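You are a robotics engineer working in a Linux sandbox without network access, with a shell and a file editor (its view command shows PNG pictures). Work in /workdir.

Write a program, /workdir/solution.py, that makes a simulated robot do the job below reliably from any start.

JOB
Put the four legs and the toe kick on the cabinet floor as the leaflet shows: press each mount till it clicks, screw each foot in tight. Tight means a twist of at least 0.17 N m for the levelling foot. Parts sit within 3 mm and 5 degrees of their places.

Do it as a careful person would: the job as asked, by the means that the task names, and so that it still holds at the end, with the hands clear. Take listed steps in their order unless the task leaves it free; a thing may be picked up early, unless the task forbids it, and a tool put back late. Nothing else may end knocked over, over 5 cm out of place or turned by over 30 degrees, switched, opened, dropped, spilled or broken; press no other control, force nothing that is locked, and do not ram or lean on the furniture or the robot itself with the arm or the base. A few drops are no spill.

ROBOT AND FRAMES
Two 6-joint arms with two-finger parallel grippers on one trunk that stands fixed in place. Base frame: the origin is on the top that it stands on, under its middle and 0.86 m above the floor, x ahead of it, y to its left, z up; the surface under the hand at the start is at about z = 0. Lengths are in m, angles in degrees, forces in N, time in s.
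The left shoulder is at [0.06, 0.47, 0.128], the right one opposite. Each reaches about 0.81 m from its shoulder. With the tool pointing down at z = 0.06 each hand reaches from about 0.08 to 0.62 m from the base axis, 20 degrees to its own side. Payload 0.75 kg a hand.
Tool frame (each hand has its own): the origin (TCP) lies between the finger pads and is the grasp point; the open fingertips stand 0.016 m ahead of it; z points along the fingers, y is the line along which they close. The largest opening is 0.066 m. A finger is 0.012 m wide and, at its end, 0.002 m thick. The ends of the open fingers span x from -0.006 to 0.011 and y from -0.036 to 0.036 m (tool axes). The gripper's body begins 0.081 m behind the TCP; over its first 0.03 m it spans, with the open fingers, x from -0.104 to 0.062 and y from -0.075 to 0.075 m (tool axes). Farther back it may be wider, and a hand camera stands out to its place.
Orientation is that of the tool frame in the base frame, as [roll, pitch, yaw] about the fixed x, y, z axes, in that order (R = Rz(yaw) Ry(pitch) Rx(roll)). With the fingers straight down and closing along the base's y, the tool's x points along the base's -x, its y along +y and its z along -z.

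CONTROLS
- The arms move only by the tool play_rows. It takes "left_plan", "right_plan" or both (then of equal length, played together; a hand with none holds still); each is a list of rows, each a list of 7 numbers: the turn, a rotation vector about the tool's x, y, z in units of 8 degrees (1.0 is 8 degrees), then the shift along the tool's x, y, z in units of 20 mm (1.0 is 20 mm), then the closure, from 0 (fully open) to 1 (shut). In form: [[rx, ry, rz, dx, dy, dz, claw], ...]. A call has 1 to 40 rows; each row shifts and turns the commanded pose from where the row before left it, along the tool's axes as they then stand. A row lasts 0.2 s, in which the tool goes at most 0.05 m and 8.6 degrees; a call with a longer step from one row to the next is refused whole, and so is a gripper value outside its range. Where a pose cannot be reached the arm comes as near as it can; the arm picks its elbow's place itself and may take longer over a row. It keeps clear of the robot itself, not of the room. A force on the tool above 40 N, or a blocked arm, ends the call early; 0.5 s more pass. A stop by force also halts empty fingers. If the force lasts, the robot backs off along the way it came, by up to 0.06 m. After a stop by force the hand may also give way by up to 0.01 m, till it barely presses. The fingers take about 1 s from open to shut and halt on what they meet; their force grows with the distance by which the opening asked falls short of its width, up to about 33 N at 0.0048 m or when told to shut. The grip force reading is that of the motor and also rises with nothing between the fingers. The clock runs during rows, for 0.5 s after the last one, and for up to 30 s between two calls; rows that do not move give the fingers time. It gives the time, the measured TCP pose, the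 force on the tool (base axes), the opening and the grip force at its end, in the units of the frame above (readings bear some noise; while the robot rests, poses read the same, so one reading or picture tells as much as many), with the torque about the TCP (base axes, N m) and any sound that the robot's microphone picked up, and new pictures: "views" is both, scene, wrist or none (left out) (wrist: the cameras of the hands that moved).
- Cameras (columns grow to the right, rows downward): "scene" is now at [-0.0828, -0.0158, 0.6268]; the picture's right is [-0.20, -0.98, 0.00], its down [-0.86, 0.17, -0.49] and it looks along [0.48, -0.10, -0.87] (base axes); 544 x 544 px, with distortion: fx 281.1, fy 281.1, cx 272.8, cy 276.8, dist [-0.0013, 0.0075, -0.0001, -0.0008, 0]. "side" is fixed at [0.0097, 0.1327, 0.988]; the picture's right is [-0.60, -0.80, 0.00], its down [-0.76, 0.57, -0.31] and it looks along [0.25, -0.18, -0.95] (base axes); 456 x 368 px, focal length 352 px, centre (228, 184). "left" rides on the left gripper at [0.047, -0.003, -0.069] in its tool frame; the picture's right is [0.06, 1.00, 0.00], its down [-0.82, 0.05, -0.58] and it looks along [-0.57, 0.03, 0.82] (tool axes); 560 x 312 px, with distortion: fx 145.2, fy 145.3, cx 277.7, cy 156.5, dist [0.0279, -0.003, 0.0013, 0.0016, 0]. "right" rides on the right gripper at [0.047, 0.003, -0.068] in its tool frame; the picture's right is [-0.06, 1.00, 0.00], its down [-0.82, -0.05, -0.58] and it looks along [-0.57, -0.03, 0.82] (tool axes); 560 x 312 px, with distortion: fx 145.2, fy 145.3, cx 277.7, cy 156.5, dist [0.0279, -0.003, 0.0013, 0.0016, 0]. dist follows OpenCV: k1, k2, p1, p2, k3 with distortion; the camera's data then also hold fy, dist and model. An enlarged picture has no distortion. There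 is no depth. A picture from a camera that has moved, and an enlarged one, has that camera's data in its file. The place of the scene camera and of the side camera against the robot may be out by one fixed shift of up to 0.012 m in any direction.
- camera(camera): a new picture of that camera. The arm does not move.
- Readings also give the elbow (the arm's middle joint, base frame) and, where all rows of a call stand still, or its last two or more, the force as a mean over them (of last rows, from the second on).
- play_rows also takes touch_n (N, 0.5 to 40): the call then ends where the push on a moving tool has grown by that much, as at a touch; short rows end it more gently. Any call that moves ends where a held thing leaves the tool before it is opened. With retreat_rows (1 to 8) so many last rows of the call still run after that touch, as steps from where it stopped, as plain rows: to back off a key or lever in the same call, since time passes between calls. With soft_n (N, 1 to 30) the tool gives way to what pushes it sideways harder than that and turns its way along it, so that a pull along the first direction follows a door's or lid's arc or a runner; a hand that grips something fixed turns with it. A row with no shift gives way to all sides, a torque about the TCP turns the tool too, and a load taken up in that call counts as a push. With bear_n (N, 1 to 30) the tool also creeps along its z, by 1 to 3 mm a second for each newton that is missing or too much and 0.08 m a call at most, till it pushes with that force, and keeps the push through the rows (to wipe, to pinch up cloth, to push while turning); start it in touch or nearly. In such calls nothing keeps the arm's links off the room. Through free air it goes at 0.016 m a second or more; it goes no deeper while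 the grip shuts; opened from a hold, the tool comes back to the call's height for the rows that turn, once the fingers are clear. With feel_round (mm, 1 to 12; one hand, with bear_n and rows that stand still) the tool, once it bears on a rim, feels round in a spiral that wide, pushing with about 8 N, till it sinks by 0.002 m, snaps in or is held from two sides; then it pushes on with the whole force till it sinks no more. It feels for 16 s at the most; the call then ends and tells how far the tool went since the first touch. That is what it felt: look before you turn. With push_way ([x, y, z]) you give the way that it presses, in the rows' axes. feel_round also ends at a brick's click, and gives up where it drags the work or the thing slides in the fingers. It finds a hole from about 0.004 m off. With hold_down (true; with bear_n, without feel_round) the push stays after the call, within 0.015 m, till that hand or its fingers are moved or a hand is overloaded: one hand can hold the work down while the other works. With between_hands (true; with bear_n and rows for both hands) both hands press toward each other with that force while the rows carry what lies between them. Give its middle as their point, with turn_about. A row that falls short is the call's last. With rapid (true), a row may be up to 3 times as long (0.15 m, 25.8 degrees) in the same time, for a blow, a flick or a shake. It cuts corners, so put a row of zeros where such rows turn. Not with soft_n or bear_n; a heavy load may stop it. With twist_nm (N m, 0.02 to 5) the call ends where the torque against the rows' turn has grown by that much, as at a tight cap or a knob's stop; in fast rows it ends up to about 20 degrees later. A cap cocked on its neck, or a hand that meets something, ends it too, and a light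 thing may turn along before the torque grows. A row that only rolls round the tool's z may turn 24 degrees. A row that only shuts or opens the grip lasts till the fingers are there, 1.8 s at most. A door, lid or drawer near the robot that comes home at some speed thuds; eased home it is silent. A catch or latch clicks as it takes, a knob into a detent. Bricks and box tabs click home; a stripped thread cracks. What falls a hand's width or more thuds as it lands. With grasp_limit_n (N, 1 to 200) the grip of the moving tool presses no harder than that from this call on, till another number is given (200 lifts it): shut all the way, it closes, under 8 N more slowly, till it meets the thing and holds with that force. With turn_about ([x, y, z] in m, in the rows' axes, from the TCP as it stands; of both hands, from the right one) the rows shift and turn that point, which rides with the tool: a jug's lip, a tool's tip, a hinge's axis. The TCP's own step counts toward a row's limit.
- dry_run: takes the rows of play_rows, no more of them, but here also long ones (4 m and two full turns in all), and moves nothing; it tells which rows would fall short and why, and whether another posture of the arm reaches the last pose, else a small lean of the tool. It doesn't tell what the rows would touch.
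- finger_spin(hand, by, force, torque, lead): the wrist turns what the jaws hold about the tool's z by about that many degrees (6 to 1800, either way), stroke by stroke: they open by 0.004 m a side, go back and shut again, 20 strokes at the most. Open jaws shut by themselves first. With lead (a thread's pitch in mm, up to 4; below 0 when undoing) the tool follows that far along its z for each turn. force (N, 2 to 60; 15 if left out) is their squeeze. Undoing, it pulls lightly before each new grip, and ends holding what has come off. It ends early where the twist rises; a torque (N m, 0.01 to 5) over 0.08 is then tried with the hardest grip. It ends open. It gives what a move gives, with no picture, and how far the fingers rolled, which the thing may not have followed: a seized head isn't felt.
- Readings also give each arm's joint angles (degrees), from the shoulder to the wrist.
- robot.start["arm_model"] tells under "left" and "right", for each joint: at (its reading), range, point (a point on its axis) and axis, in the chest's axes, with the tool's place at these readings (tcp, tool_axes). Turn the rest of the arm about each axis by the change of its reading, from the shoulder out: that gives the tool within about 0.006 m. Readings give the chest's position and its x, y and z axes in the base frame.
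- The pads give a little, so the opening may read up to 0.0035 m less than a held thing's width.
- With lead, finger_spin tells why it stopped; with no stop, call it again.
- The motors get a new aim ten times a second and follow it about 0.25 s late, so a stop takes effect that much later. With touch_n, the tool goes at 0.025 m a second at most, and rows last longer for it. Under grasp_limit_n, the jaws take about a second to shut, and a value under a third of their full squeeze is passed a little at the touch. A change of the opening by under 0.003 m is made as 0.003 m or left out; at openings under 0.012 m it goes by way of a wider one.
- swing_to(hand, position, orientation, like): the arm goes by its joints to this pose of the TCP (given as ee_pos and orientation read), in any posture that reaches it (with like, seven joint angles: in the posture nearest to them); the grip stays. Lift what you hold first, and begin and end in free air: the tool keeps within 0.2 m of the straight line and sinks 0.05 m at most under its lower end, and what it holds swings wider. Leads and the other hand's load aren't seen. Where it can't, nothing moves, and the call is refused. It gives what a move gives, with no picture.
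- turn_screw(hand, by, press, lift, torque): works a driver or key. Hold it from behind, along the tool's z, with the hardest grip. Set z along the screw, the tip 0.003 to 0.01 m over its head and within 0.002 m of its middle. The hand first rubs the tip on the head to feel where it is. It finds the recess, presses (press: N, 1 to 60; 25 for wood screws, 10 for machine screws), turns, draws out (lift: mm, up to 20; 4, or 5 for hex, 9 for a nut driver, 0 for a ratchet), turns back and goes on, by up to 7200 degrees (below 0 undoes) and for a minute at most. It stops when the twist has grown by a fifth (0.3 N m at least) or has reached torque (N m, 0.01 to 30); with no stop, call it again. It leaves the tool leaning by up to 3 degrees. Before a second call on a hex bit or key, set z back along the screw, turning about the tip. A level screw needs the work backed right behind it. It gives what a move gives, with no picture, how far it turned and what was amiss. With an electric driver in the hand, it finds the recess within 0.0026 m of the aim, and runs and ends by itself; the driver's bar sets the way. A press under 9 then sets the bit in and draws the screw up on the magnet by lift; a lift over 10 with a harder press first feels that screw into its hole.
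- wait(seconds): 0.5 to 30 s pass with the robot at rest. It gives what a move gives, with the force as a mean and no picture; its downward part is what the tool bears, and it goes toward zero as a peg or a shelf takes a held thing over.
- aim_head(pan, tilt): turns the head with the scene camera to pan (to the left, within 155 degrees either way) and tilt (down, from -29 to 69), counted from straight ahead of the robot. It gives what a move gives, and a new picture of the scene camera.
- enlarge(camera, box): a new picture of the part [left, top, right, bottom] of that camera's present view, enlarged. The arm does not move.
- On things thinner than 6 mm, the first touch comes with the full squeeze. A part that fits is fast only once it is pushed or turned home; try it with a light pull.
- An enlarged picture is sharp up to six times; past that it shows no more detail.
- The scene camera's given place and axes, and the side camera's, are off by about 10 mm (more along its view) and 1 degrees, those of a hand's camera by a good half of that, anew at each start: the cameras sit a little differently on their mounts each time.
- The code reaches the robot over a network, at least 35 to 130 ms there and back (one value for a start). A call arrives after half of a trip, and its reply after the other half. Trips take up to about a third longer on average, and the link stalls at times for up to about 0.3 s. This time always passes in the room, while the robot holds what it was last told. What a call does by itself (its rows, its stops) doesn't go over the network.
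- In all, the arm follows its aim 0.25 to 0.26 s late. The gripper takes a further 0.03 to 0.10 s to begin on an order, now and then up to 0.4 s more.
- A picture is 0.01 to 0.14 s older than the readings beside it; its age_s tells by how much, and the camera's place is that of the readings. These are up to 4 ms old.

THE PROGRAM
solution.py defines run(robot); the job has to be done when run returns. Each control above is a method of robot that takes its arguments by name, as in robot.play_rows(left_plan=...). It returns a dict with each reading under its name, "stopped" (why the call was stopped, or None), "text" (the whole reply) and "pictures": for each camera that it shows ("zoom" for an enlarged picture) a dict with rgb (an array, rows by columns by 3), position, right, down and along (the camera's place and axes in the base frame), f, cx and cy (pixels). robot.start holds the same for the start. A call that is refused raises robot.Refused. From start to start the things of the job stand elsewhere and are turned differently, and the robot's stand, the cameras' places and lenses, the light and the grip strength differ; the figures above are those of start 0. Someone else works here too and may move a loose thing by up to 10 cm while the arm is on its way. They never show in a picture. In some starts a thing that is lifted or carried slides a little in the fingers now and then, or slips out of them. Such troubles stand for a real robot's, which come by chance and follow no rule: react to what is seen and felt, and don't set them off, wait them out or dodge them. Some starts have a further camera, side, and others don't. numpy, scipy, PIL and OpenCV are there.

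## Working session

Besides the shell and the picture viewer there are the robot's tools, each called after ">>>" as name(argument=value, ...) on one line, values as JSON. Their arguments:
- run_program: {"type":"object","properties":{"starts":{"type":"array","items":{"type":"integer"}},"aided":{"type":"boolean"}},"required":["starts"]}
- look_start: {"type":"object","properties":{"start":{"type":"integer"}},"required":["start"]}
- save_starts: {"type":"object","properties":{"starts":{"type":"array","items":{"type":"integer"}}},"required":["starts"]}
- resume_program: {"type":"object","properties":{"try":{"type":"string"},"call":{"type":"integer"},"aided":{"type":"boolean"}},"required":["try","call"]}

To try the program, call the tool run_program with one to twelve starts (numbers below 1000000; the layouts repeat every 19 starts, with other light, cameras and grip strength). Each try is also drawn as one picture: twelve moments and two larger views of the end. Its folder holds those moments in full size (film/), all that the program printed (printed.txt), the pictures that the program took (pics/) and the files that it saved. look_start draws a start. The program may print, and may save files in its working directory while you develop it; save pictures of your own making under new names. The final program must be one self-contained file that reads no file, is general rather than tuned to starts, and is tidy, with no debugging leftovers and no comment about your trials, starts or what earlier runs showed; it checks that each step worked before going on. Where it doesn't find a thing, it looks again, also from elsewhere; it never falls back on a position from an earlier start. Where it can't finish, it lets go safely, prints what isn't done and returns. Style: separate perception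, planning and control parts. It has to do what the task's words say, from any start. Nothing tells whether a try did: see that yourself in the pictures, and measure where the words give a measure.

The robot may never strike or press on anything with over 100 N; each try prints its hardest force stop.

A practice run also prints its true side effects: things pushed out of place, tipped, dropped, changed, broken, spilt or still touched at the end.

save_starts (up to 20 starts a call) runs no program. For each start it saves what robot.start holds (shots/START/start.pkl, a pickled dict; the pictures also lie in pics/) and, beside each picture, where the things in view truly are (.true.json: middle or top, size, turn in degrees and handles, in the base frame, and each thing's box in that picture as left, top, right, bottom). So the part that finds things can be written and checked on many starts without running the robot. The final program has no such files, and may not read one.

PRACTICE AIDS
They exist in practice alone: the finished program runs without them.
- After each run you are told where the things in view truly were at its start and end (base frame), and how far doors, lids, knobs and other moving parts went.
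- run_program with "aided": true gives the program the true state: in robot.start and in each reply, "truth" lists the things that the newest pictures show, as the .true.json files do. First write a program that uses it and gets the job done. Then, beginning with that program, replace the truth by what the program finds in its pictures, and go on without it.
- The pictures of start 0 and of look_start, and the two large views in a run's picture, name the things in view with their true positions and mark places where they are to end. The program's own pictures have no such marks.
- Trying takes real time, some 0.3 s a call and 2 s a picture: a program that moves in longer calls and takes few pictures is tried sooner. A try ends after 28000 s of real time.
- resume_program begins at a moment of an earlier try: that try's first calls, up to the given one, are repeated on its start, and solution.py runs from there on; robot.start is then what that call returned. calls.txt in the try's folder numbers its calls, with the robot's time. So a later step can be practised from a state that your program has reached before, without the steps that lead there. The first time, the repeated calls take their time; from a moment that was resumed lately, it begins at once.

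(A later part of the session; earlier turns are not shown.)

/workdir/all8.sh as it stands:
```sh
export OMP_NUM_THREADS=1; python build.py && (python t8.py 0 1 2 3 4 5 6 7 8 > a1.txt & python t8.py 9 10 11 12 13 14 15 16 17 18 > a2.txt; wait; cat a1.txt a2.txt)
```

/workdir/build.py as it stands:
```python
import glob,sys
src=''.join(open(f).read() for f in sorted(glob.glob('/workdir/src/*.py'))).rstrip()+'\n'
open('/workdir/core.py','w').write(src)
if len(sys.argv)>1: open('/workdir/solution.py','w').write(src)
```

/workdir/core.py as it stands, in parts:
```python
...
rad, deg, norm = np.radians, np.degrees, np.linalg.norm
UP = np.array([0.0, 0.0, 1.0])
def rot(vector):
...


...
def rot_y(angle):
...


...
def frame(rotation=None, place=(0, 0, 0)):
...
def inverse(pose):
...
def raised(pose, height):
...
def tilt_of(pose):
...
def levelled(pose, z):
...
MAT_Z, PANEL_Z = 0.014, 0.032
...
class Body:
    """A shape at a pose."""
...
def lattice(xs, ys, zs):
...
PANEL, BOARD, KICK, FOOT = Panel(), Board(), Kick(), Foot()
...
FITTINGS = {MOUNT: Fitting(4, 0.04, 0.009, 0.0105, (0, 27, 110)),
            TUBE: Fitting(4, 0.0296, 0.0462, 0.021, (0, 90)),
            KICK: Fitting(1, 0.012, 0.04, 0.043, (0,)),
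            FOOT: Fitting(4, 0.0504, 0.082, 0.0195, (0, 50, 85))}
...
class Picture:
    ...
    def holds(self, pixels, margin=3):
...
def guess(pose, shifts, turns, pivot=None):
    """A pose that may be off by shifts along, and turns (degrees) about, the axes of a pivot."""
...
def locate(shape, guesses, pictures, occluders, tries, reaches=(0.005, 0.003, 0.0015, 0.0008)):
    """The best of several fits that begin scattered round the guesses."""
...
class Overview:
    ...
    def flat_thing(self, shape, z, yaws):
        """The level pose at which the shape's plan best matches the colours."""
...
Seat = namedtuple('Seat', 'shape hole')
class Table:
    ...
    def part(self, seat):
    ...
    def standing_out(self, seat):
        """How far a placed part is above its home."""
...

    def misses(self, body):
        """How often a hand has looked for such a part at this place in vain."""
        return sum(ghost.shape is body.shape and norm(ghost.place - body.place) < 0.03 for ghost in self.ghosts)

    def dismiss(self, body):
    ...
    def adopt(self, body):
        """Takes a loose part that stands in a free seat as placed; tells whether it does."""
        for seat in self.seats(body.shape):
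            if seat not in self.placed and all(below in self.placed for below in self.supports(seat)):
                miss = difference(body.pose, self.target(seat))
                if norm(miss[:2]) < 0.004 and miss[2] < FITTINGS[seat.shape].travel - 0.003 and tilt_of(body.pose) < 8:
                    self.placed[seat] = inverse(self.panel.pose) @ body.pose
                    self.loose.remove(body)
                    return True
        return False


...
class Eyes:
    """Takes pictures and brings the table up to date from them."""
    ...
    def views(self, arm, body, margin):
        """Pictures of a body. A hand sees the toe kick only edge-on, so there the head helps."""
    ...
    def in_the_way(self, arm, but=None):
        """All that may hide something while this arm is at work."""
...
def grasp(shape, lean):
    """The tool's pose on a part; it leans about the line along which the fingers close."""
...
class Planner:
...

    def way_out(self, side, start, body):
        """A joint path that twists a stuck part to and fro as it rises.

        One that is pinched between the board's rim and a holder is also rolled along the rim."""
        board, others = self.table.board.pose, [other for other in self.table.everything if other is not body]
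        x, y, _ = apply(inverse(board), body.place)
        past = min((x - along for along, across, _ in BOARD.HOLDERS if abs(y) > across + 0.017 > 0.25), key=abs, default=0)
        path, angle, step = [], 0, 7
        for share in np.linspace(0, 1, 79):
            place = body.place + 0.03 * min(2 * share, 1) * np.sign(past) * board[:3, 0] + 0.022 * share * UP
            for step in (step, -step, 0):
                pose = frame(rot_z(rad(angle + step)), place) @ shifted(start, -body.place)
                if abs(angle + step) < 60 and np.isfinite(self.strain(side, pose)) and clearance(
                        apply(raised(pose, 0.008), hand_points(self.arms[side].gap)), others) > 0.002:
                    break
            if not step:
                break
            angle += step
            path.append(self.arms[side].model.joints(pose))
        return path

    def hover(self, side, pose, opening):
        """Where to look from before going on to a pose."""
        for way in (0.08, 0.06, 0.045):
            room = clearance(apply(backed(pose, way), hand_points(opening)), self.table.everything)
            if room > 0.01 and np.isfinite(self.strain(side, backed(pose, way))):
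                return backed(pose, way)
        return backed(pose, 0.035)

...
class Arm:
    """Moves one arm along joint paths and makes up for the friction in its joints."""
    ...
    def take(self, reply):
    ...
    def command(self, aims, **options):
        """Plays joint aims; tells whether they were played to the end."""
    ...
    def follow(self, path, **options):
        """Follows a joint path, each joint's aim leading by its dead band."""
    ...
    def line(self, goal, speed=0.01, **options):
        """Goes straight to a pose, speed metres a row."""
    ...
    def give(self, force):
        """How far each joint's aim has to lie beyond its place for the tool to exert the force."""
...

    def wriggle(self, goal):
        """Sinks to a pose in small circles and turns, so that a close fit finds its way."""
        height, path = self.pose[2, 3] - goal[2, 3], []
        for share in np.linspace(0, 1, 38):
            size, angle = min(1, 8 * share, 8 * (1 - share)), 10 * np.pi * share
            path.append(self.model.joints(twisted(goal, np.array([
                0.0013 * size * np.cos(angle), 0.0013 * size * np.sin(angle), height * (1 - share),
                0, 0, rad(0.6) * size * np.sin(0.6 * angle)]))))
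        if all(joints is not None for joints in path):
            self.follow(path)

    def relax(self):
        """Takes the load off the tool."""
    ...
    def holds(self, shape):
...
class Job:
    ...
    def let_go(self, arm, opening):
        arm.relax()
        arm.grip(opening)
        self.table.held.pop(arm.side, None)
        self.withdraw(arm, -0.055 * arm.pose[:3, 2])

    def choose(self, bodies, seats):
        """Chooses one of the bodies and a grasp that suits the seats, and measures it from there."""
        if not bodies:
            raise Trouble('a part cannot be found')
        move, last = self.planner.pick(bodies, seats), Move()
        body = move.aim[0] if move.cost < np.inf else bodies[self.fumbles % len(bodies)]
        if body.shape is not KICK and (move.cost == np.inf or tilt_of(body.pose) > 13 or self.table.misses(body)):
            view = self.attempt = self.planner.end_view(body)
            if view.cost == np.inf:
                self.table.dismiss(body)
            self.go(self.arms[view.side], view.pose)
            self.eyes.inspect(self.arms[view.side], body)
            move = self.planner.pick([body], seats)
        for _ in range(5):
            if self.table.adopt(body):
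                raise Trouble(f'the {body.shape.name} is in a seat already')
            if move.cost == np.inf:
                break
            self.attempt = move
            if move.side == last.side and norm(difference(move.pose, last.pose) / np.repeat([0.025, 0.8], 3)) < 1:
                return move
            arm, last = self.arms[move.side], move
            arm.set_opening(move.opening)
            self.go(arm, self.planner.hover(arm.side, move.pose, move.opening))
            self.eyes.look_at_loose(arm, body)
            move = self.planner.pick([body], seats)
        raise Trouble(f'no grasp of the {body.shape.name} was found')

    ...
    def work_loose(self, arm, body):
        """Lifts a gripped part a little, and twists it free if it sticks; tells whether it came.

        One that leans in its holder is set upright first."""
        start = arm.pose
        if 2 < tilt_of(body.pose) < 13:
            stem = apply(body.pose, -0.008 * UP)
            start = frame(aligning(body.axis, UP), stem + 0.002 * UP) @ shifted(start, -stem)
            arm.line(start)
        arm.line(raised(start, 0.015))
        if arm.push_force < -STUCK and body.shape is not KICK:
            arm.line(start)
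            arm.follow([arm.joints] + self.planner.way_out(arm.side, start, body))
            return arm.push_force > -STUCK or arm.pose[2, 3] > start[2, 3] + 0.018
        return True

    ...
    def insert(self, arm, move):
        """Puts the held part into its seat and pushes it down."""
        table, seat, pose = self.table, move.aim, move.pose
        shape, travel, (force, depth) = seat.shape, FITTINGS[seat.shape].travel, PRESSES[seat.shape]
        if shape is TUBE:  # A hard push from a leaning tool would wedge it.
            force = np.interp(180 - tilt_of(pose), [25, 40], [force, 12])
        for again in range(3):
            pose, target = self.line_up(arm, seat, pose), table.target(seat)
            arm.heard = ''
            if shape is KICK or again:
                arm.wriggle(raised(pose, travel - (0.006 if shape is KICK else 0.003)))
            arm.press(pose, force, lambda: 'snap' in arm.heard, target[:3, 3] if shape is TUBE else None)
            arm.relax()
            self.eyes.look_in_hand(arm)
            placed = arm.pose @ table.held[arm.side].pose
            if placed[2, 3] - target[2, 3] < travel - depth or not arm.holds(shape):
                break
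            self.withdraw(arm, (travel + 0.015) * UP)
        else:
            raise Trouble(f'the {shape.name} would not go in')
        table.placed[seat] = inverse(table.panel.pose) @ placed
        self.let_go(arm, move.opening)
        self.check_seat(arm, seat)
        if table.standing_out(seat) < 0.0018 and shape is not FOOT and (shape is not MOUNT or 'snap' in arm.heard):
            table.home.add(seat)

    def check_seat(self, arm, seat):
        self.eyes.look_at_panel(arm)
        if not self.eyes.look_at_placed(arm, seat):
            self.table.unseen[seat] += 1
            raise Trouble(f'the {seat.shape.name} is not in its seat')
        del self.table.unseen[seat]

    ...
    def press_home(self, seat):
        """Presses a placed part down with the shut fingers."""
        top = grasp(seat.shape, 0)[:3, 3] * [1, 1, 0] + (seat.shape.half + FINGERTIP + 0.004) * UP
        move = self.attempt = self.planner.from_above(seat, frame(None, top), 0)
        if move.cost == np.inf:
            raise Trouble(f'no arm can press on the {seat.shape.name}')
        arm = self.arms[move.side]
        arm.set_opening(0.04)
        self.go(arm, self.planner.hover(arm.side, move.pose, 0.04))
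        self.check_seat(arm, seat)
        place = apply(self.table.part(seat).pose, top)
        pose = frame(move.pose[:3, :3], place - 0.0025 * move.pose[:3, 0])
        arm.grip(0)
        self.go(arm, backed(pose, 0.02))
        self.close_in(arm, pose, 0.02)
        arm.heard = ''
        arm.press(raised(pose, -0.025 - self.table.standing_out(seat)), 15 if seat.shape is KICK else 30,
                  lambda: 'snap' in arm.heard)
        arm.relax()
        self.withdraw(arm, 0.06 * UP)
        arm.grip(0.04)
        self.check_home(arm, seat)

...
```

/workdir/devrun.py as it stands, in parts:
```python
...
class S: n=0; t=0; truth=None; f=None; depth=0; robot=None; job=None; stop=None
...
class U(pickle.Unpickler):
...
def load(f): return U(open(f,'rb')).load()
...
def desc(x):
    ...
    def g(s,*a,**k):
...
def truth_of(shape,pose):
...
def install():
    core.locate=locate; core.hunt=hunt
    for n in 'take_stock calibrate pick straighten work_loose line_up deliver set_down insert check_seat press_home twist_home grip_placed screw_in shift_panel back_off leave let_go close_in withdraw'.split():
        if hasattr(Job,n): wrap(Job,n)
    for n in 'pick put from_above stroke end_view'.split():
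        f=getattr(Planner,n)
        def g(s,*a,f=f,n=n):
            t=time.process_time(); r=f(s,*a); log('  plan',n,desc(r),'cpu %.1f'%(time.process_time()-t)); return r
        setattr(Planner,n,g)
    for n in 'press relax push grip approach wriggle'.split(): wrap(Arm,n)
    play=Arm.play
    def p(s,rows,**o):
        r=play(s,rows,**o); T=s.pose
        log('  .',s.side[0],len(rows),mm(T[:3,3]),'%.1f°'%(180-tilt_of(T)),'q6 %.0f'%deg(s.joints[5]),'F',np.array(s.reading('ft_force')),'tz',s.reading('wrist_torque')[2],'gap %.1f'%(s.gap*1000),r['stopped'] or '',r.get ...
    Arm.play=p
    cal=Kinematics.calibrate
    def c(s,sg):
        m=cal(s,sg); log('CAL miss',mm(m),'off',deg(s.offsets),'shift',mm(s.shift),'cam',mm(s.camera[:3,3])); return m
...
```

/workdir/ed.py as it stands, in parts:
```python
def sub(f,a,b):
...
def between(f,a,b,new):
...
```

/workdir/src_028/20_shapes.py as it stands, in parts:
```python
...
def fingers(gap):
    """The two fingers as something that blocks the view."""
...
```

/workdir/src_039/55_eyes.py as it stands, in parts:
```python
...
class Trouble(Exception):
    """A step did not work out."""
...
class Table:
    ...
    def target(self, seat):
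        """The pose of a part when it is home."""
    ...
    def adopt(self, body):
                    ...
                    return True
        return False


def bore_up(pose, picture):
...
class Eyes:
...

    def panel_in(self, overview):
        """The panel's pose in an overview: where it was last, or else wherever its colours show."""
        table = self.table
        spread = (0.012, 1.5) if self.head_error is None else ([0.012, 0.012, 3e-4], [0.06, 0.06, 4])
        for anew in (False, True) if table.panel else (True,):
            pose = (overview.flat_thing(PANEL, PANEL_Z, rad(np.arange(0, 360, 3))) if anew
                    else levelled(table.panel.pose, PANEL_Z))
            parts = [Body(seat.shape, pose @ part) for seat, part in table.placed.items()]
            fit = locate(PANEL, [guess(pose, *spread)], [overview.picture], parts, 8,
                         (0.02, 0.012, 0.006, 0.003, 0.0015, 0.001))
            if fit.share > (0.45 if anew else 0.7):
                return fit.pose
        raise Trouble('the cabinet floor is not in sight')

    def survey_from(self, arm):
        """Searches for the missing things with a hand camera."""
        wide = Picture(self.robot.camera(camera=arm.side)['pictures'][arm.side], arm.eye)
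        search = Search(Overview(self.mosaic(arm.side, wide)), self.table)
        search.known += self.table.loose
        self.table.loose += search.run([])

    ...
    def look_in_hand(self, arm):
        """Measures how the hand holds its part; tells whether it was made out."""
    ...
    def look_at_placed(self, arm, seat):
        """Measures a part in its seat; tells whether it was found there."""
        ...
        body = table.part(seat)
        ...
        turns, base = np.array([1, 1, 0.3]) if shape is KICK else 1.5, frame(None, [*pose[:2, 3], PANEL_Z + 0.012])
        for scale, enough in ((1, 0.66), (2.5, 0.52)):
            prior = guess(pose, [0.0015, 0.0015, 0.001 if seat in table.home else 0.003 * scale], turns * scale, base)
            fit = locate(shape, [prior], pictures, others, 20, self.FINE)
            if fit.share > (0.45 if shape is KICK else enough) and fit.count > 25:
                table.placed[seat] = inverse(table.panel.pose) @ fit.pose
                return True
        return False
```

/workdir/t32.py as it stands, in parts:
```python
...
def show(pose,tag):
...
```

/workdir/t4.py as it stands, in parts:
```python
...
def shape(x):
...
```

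```bash
cd /workdir && cat > e11.py <<'EOF'
from ed import *
between('60','    def way_out(','    def hover(','')
sub('70','''    def wriggle(self, goal):''','''    def pull(self, force, rise):
        """Pulls straight up for as long as the tool creeps that way; tells whether it has risen that far."""
        start, heights, effort = self.pose, [0.0], force
        while heights[-1] < rise:
            joints = self.model.joints(raised(start, heights[-1]))
            if joints is None or len(heights) > 4 and heights[-1] < heights[-4] + 0.0005:
                return False
            self.command([joints + self.give(effort * UP)] * 2)
            self.take(self.robot.wait(seconds=10))
            heights.append(self.pose[2, 3] - start[2, 3])
            effort = np.clip(effort + 0.7 * (force + self.push_force), force, 2 * force)
        return True

    def wriggle(self, goal):''')
sub('80','''and twists it free if it sticks;''','''and draws it out slowly if it is pinched;''')
sub('80','''            arm.line(start)
            arm.follow([arm.joints] + self.planner.way_out(arm.side, start, body))
            return arm.push_force > -STUCK or arm.pose[2, 3] > start[2, 3] + 0.018
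''','''            return arm.pull(15, start[2, 3] + 0.02 - arm.pose[2, 3])
''')
sub('80','''            arm.relax()
            self.eyes.look_in_hand(arm)
            placed = arm.pose @ table.held[arm.side].pose
            if placed[2, 3] - target[2, 3] < travel - depth or not arm.holds(shape):
''','''            lowest = arm.pose[2, 3]
            arm.relax()
            self.eyes.look_in_hand(arm)
            placed = raised(arm.pose, min(0, lowest + 0.001 - arm.pose[2, 3])) @ table.held[arm.side].pose
            if placed[2, 3] - target[2, 3] < travel - depth or not arm.holds(shape):
''')
sub('80','''        """Presses a placed part down with the shut fingers."""
        top = grasp(seat.shape, 0)[:3, 3] * [1, 1, 0] + (seat.shape.half + FINGERTIP + 0.004) * UP
''','''        """Presses a placed part down with the shut fingers, the toe kick toward its higher end."""
        top = grasp(seat.shape, 0)[:3, 3] * [1, 1, 0] + (seat.shape.half + FINGERTIP + 0.004) * UP
        if seat.shape is KICK:
            top[0] = np.clip(2 * self.table.placed[seat][2, 0], -0.08, 0.08)
''')
sub('80','''            if not self.eyes.look_at_placed(arm, seat):
                raise Trouble('the foot is not in its seat')
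            stops =''','''            self.check_seat(arm, seat)
            stops =''')
between('55','    def panel_in(','    def survey_from(','''    def panel_in(self, overview):
        """The panel's pose in an overview: where it was last, or else wherever its colours show."""
        table, best = self.table, Fit(None, 0.35, 0)
        spread = (0.012, 1.5) if self.head_error is None else ([0.012, 0.012, 3e-4], [0.06, 0.06, 4])
        for anew in (False, True) if table.panel else (True,):
            pose = (overview.flat_thing(PANEL, PANEL_Z, rad(np.arange(0, 360, 3))) if anew
                    else levelled(table.panel.pose, PANEL_Z))
            if table.panel and norm(pose[:3, 3] - table.panel.place) > 0.2:
                break
            parts = [Body(seat.shape, pose @ part) for seat, part in table.placed.items()]
            fit = locate(PANEL, [guess(pose, *spread)], [overview.picture], parts, 8,
                         (0.02, 0.012, 0.006, 0.003, 0.0015, 0.001))
            best = max(best, fit, key=lambda fit: fit.share - 0.1 * (fit is not best and anew))
            if best.share > 0.7:
                break
        if best.pose is None:
            raise Trouble('the cabinet floor is not in sight')
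        return best.pose

''')
sub('55','''            best = max(best, fit, key=lambda fit: fit.share - 0.1 * (fit is not best and anew))
''','''            if fit.share > best.share + 0.1 * anew:
                best = fit
''')
between('55','''        for scale, enough in ((1, 0.66), (2.5, 0.52)):''','''        return False

''','''        for scale, enough in ((1, 0.66), (2.5, 0.52)):
            priors = [guess(pose, [0.0015, 0.0015, 0.001 if seat in table.home else 0.003 * scale], turns * scale, base)]
            if shape is KICK and scale > 1:  # Each clip may have stopped anywhere on its tube.
                priors += [guess(table.target(seat) @ frame(rot_y((near - far) / 0.2), (near + far) / 2 * UP), [0.002, 0.002, 0.004], 2)
                           for near, far, _ in lattice(*[np.arange(4) * 0.014] * 2, [0])]
            fit = locate(shape, priors, pictures, others, 20 if len(priors) == 1 else 4, self.FINE)
            if fit.share > enough - 0.07 * (shape is KICK) and fit.count > 25:
                table.placed[seat] = inverse(table.panel.pose) @ fit.pose
                return True
''') if 0 else None
EOF
python e11.py; cat ed.py; tail -n 18 src/55_eyes.py
```

```text
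def sub(f,a,b):
    import glob
    f=glob.glob('/workdir/src/%s*'%f)[0] if len(f)==2 else f
    s=open(f).read(); assert s.count(a)==1,(f,a,s.count(a)); open(f,'w').write(s.replace(a,b))
def between(f,a,b,new):
    import glob
    f=glob.glob('/workdir/src/%s*'%f)[0] if len(f)==2 else f
    s=open(f).read(); assert s.count(a)==1,(a,s.count(a)); i=s.index(a); j=s.index(b,i+1) if b else len(s); open(f,'w').write(s[:i]+new+s[j:])
        return fit.share > 0.54

    def look_at_placed(self, arm, seat):
        """Measures a part in its seat; tells whether it was found there."""
        table, shape = self.table, seat.shape
        body = table.part(seat)
        pictures, others = self.views(arm, body, 0.008), self.in_the_way(arm, body)
        pose = raised(table.target(seat), table.standing_out(seat))
        turns, base = np.array([1, 1, 0.3]) if shape is KICK else 1.5, frame(None, [*pose[:2, 3], PANEL_Z + 0.012])
        for scale, enough in ((1, 0.66), (2.5, 0.52)):
            prior = guess(pose, [0.0015, 0.0015, 0.001 if seat in table.home else 0.003 * scale], turns * scale, base)
            fit = locate(shape, [prior], pictures, others, 20, self.FINE)
            if fit.share > (0.45 if shape is KICK else enough) and fit.count > 25:
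                table.placed[seat] = inverse(table.panel.pose) @ fit.pose
                return True
        return False
```

```bash
cd /workdir && cat > e12.py <<'EOF'
from ed import *
between('55','    def look_at_placed(',None,'''    def look_at_placed(self, arm, seat):
        """Measures a part in its seat; tells whether it was found there."""
        table, body = self.table, self.table.part(seat)
        pictures, others = self.views(arm, body, 0.008), self.in_the_way(arm, body)
        for scale, enough in ((1, 0.66), (2.5, 0.52)):
            priors = table.seat_guesses(seat, scale)
            fit = locate(seat.shape, priors, pictures, others, max(3, 20 // len(priors)), self.FINE)
            if fit.share > enough - 0.07 * (seat.shape is KICK) and fit.count > 25:
                table.placed[seat] = inverse(table.panel.pose) @ fit.pose
                return True
        return False


''')
sub('55','''    def misses(self, body):''','''    def seat_guesses(self, seat, scale):
        """Guesses at a placed part's pose. On a wide scale, each clip of the toe kick may be anywhere on its tube."""
        home = self.target(seat)
        shifts = [0.0015, 0.0015, 0.001 if seat in self.home else 0.003 * scale]
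        turns = scale * np.array([1, 1, 0.3] if seat.shape is KICK else 1.5)
        guesses = [guess(raised(home, self.standing_out(seat)), shifts, turns, frame(None, [*home[:2, 3], PANEL_Z + 0.012]))]
        if seat.shape is KICK and scale > 1:
            guesses += [guess(home @ frame(rot_y((one - other) / 0.2), (one + other) / 2 * UP), [0.002, 0.002, 0.004], 2)
                        for one, other, _ in lattice(*[0.014 * np.arange(4)] * 2, [0])]
        return guesses

    def misses(self, body):''')
sub('55','''norm(miss[:2]) < 0.004 and miss[2] < FITTINGS[seat.shape].travel - 0.003 and tilt_of(body.pose) < 8:''','''norm(miss[:2]) < 0.007 and miss[2] < FITTINGS[seat.shape].travel - 0.004 and tilt_of(body.pose) < 13:''')
EOF
python e12.py; python build.py; grep -h "at_placed toe kick" runs/03[49]*/log.txt | sed 's/.*share \([0-9.]*\).*/\1/' | sort | tr '\n' ' '
cat > t34.py <<'EOF'
import sys,time,devrun,dev
from devrun import *
D=load(sys.argv[1]); S.truth=D['truth']; t=load(sys.argv[2])['job'].table
seat=Seat(KICK,0); t.placed[seat]=inverse(t.panel.pose)@D['guesses'][0].pose
t0=time.process_time(); G=t.seat_guesses(seat,2.5)
f=core.locate(KICK,G,D['pictures'],D['occluders'],3,Eyes.FINE); print(f[1:],desc(f.pose),truth_of(KICK,f.pose),time.process_time()-t0, deg(np.arcsin(f.pose[2,:2])))
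EOF
ls runs/039_start72/ck | sed -n 9,11p; python t34.py runs/039_start72/ov/0469_kick.pkl runs/039_start72/ck/0439.pkl
```

```text
0.30 0.31 0.34 0.40 0.57 0.65 0.74 0.74 0.75 0.78 0.78 0.78 0.78 0.79 0.79 0.80 0.81 0.83 0.84 0.84 0.85 0.85 0.85 0.85 0.86 0227.pkl
0239.pkl
0276.pkl
(np.float64(0.41422952770164667), np.float64(115.85023755602691)) [345.  -43.   93.2]/175°/-91 TRUE [349. -37.  92.] tilt 10 yaw -90.0 err [10.5 -6.3  1. ] 1.2864874000000002 [-4.7 -0.7]
```

```bash
cd /workdir && cat > t34.py <<'EOF'
import sys,time,devrun,dev
from devrun import *
for f in sys.argv[1:]:
  D=load(f); S.truth=D['truth']; g=D['guesses'][0].pose; home=raised(g,.072-g[2,3])
  for roll,sp in ((0,2),(0,5),(-5,3),(5,3)):
    t0=time.process_time(); G=[guess(home@frame(rot_y((a-b)/.2)@rot([rad(roll),0,0]),(a+b)/2*UP),[.002,.002,.004],[sp,2,1],home@frame(None,((a+b)/2+.0095)*UP)) for a,b,_ in lattice(*[.014*np.arange(4)]*2,[0])]
    r=core.locate(KICK,G,D['pictures'],D['occluders'],3,Eyes.FINE); print(roll,sp,'%.2f/%d'%r[1:],desc(r.pose),truth_of(KICK,r.pose),'%.1f'%(time.process_time()-t0), deg(np.arcsin(r.pose[2,:2])))
EOF
grep "at_placed toe kick share 0.[3-6]" runs/03[49]*/log.txt | cut -c1-200; python t34.py runs/039_start72/ov/0469_kick.pkl
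```

```text
runs/039_start39/log.txt: 920 1167.7       LOC at_placed toe kick share 0.30/71 at [276.  -65.1  74.6] tilt 0.8 d [1.2 1.  1.7] 0.8° cpu 0.4 TRUE [282. -85.  68.] tilt 12 yaw -174.0 err [-5.   5.4  6.
runs/039_start39/log.txt: 920 1167.7       LOC at_placed toe kick share 0.40/75 at [275.1 -64.9  85.4] tilt 1.9 d [ 0.3  1.1 12.4] 1.9° cpu 0.4 TRUE [282. -85.  68.] tilt 12 yaw -174.0 err [-6.   5.6 
runs/039_start47/log.txt: 597  756.1         LOC at_placed toe kick share 0.57/117 at [301.6  40.6  69.1] tilt 0.4 d [-0.3 -0.4 -2.6] 0.3° cpu 0.4 TRUE [317.  43.  72.] tilt 0 yaw 180.0 err [-15.5 -16
runs/039_start72/log.txt: 469  537.1         LOC at_placed toe kick share 0.31/91 at [346.5 -43.2 102. ] tilt 0.7 d [0.7 0.8 0.1] 0.6° cpu 0.7 TRUE [349. -37.  92.] tilt 10 yaw -90.0 err [12.  -6.5  9
runs/039_start72/log.txt: 469  537.1         LOC at_placed toe kick share 0.34/105 at [347.7 -43.7 113. ] tilt 1.2 d [ 1.9  0.3 11. ] 1.2° cpu 0.7 TRUE [349. -37.  92.] tilt 10 yaw -90.0 err [13.2 -7.
runs/039_start85/log.txt: 598  763.8         LOC at_placed toe kick share 0.65/118 at [325.1  58.5  69.8] tilt 0.4 d [-0.3  1.1 -1.5] 0.3° cpu 0.4 TRUE [321.  48.  72.] tilt 1 yaw -179.0 err [ 4.1 -4.
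0 2 0.42/118 [345.1 -43.   93. ]/175°/-91 TRUE [349. -37.  92.] tilt 10 yaw -90.0 err [10.6 -6.3  0.8] 1.6 [-4.5 -0.8]
0 5 0.50/156 [345.2 -46.9  93.1]/172°/-91 TRUE [349. -37.  92.] tilt 10 yaw -90.0 err [ 10.6 -10.3  -0.6] 1.3 [-3.8 -6.8]
-5 3 0.74/233 [346.8 -43.1  91.8]/171°/-90 TRUE [349. -37.  92.] tilt 10 yaw -90.0 err [12.2 -6.1 -2. ] 1.4 [-5.  -6.9]
5 3 0.39/105 [342.5 -43.1  84.2]/175°/-91 TRUE [349. -37.  92.] tilt 10 yaw -90.0 err [ 8.  -6.5 -7.3] 1.6 [-4.4  2.1]
```

```bash
cd /workdir && cat > e13.py <<'EOF'
from ed import *
between('55','    def seat_guesses(','    def misses(','''    def seat_guesses(self, seat, scale):
        """Guesses at a placed part's pose. On a wide scale, the toe kick may hang askew anywhere on its tubes."""
        home = self.target(seat)
        shifts = [0.0015, 0.0015, 0.001 if seat in self.home else 0.003 * scale]
        turns = scale * np.array([1, 1, 0.3] if seat.shape is KICK else 1.5)
        guesses = [guess(raised(home, self.standing_out(seat)), shifts, turns, frame(None, [*home[:2, 3], PANEL_Z + 0.012]))]
        if seat.shape is KICK and scale > 1:
            for one, other, sag in lattice(*[0.014 * np.arange(4)] * 2, [rad(-5)]):
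                pose = home @ frame(rot([sag * (one + other > 0), (one - other) / 0.2, 0]), (one + other) / 2 * UP)
                guesses.append(guess(pose, [0.002, 0.002, 0.004], [3, 2, 1], pose))
        return guesses

''')
EOF
python e13.py; python build.py
cat > t34.py <<'EOF'
import sys,time,devrun,dev
from devrun import *
D=load(sys.argv[1]); S.truth=D['truth']; t=load(sys.argv[2])['job'].table
seat=Seat(KICK,0); t.placed[seat]=inverse(t.panel.pose)@D['guesses'][0].pose
t0=time.process_time(); G=t.seat_guesses(seat,2.5)
f=core.locate(KICK,G,D['pictures'],D['occluders'],3,Eyes.FINE); print(f[1:],desc(f.pose),truth_of(KICK,f.pose),time.process_time()-t0, deg(np.arcsin(f.pose[2,:2])))
EOF
python t34.py runs/039_start72/ov/0469_kick.pkl runs/039_start72/ck/0439.pkl; sed -i 's/press relax push grip approach wriggle/press relax push pull grip approach wriggle/' devrun.py; sh all8.sh 2>&1 | tail -n 40 | cut -c1-220
```

```text
(np.float64(0.6152116011042447), np.float64(192.45513158277305)) [344.7 -43.3  93.9]/171°/-91 TRUE [349. -37.  92.] tilt 10 yaw -90.0 err [10.1 -6.5  0.2] 1.719841949 [-4.5 -6.7]
0 t 15.9 13 minq 0.65 panel share 0.97
1 t 15.4 13 minq 0.60 panel share 0.97
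2 t 14.3 13 minq 0.59 panel share 0.97
3 t 18.8 13 minq 0.48 panel share 0.97
4 t 14.8 13 minq 0.55 panel share 0.97
5 t 13.4 13 minq 0.63 panel share 0.96
6 t 17.3 13 minq 0.36 panel share 0.98
     foot q 0.36 [0.506, -0.282, 0.017] 50 [-14.   5.  13.] dtilt 2
7 t 13.1 13 minq 0.62 panel share 0.93
8 t 18.5 13 minq 0.52 panel share 0.97
9 t 20.7 13 minq 0.49 panel share 0.98
     tube q 0.49 [0.584, 0.24, 0.042] 41 [-13.  -3.   9.] dtilt 8
10 t 18.1 13 minq 0.48 panel share 0.96
11 t 17.1 13 minq 0.60 panel share 0.97
12 t 17.1 13 minq 0.55 panel share 0.98
     foot q 0.55 [0.512, -0.252, 0.022] 67 [-7.  1.  7.] dtilt -3
13 t 21.0 13 minq 0.39 panel share 0.97
     tube q 0.53 [0.119, -0.254, 0.015] 90 [-3.  3.  6.] dtilt 9
     foot q 0.39 [0.419, 0.207, 0.032] 0 [ 2.  0. -2.] dtilt 1
14 t 15.3 13 minq 0.56 panel share 0.97
15 t 21.5 13 minq 0.51 panel share 0.98
16 t 15.3 13 minq 0.51 panel share 0.98
     mount q 0.58 [0.22, 0.36, 0.024] 38 [-3. -6.  6.] dtilt -7
17 t 15.2 13 minq 0.58 panel share 0.96
18 t 13.1 13 minq 0.58 panel share 0.97
```

```bash
cd /workdir && cat > e14.py <<'EOF'
from ed import *
sub('80','''            if move.cost == np.inf:
                break
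            self.attempt = move
''','''            if move.cost == np.inf:
                if body.shape is KICK:
                    self.table.dismiss(body)
                break
            self.attempt = move
''')
EOF
python e14.py; python build.py; cp solution_dev.py solution.py; cat solution.py; cp -r src src_042; export OMP_NUM_THREADS=1; timeout 500 python t11.py 0 18 2>&1 | tail -n 6 | cut -c1-200
```

```text
import sys; sys.path.insert(0,'/workdir')
import devrun
def run(robot): devrun.run(robot,lambda j,s: devrun.S.t>2300)
0 views [7, 7] shift None
   m:r1.1/0°(2.3s) >2/0° m:r1.3/27°(1.3s) >0/0° m:l1.9/10°(2.1s) >3/10° m:l2.4/32°(1.5s) >1/20° t:r0.4/0°(0.4s) >0/0° t:r0.3/0°(0.3s) >2/0° t:l0.7/0°(0.4s) >3/0° t:l0.4/0°(0.1s) >1/0° toe k:r1.4/10°(0
   cpu 64 move 397 [] 
18 views [7, 7] shift [-0.01 -0.02  0.  ]
   m:l1.1/3°(1.3s) >3/0° m:l0.9/0°(0.7s) >1/0° m:l10.3/49°(3.9s) DOWN27° SHIFT m:r1.7/0°(1.4s) >2/0° m:l2.3/7°(0.6s) >0/20° t:l0.5/0°(0.3s) >3/0° t:l0.2/0°(0.2s) >1/0° t:r0.7/0°(0.4s) >2/0° t:r0.2/0°(
   cpu 44 move 435 [] 
```

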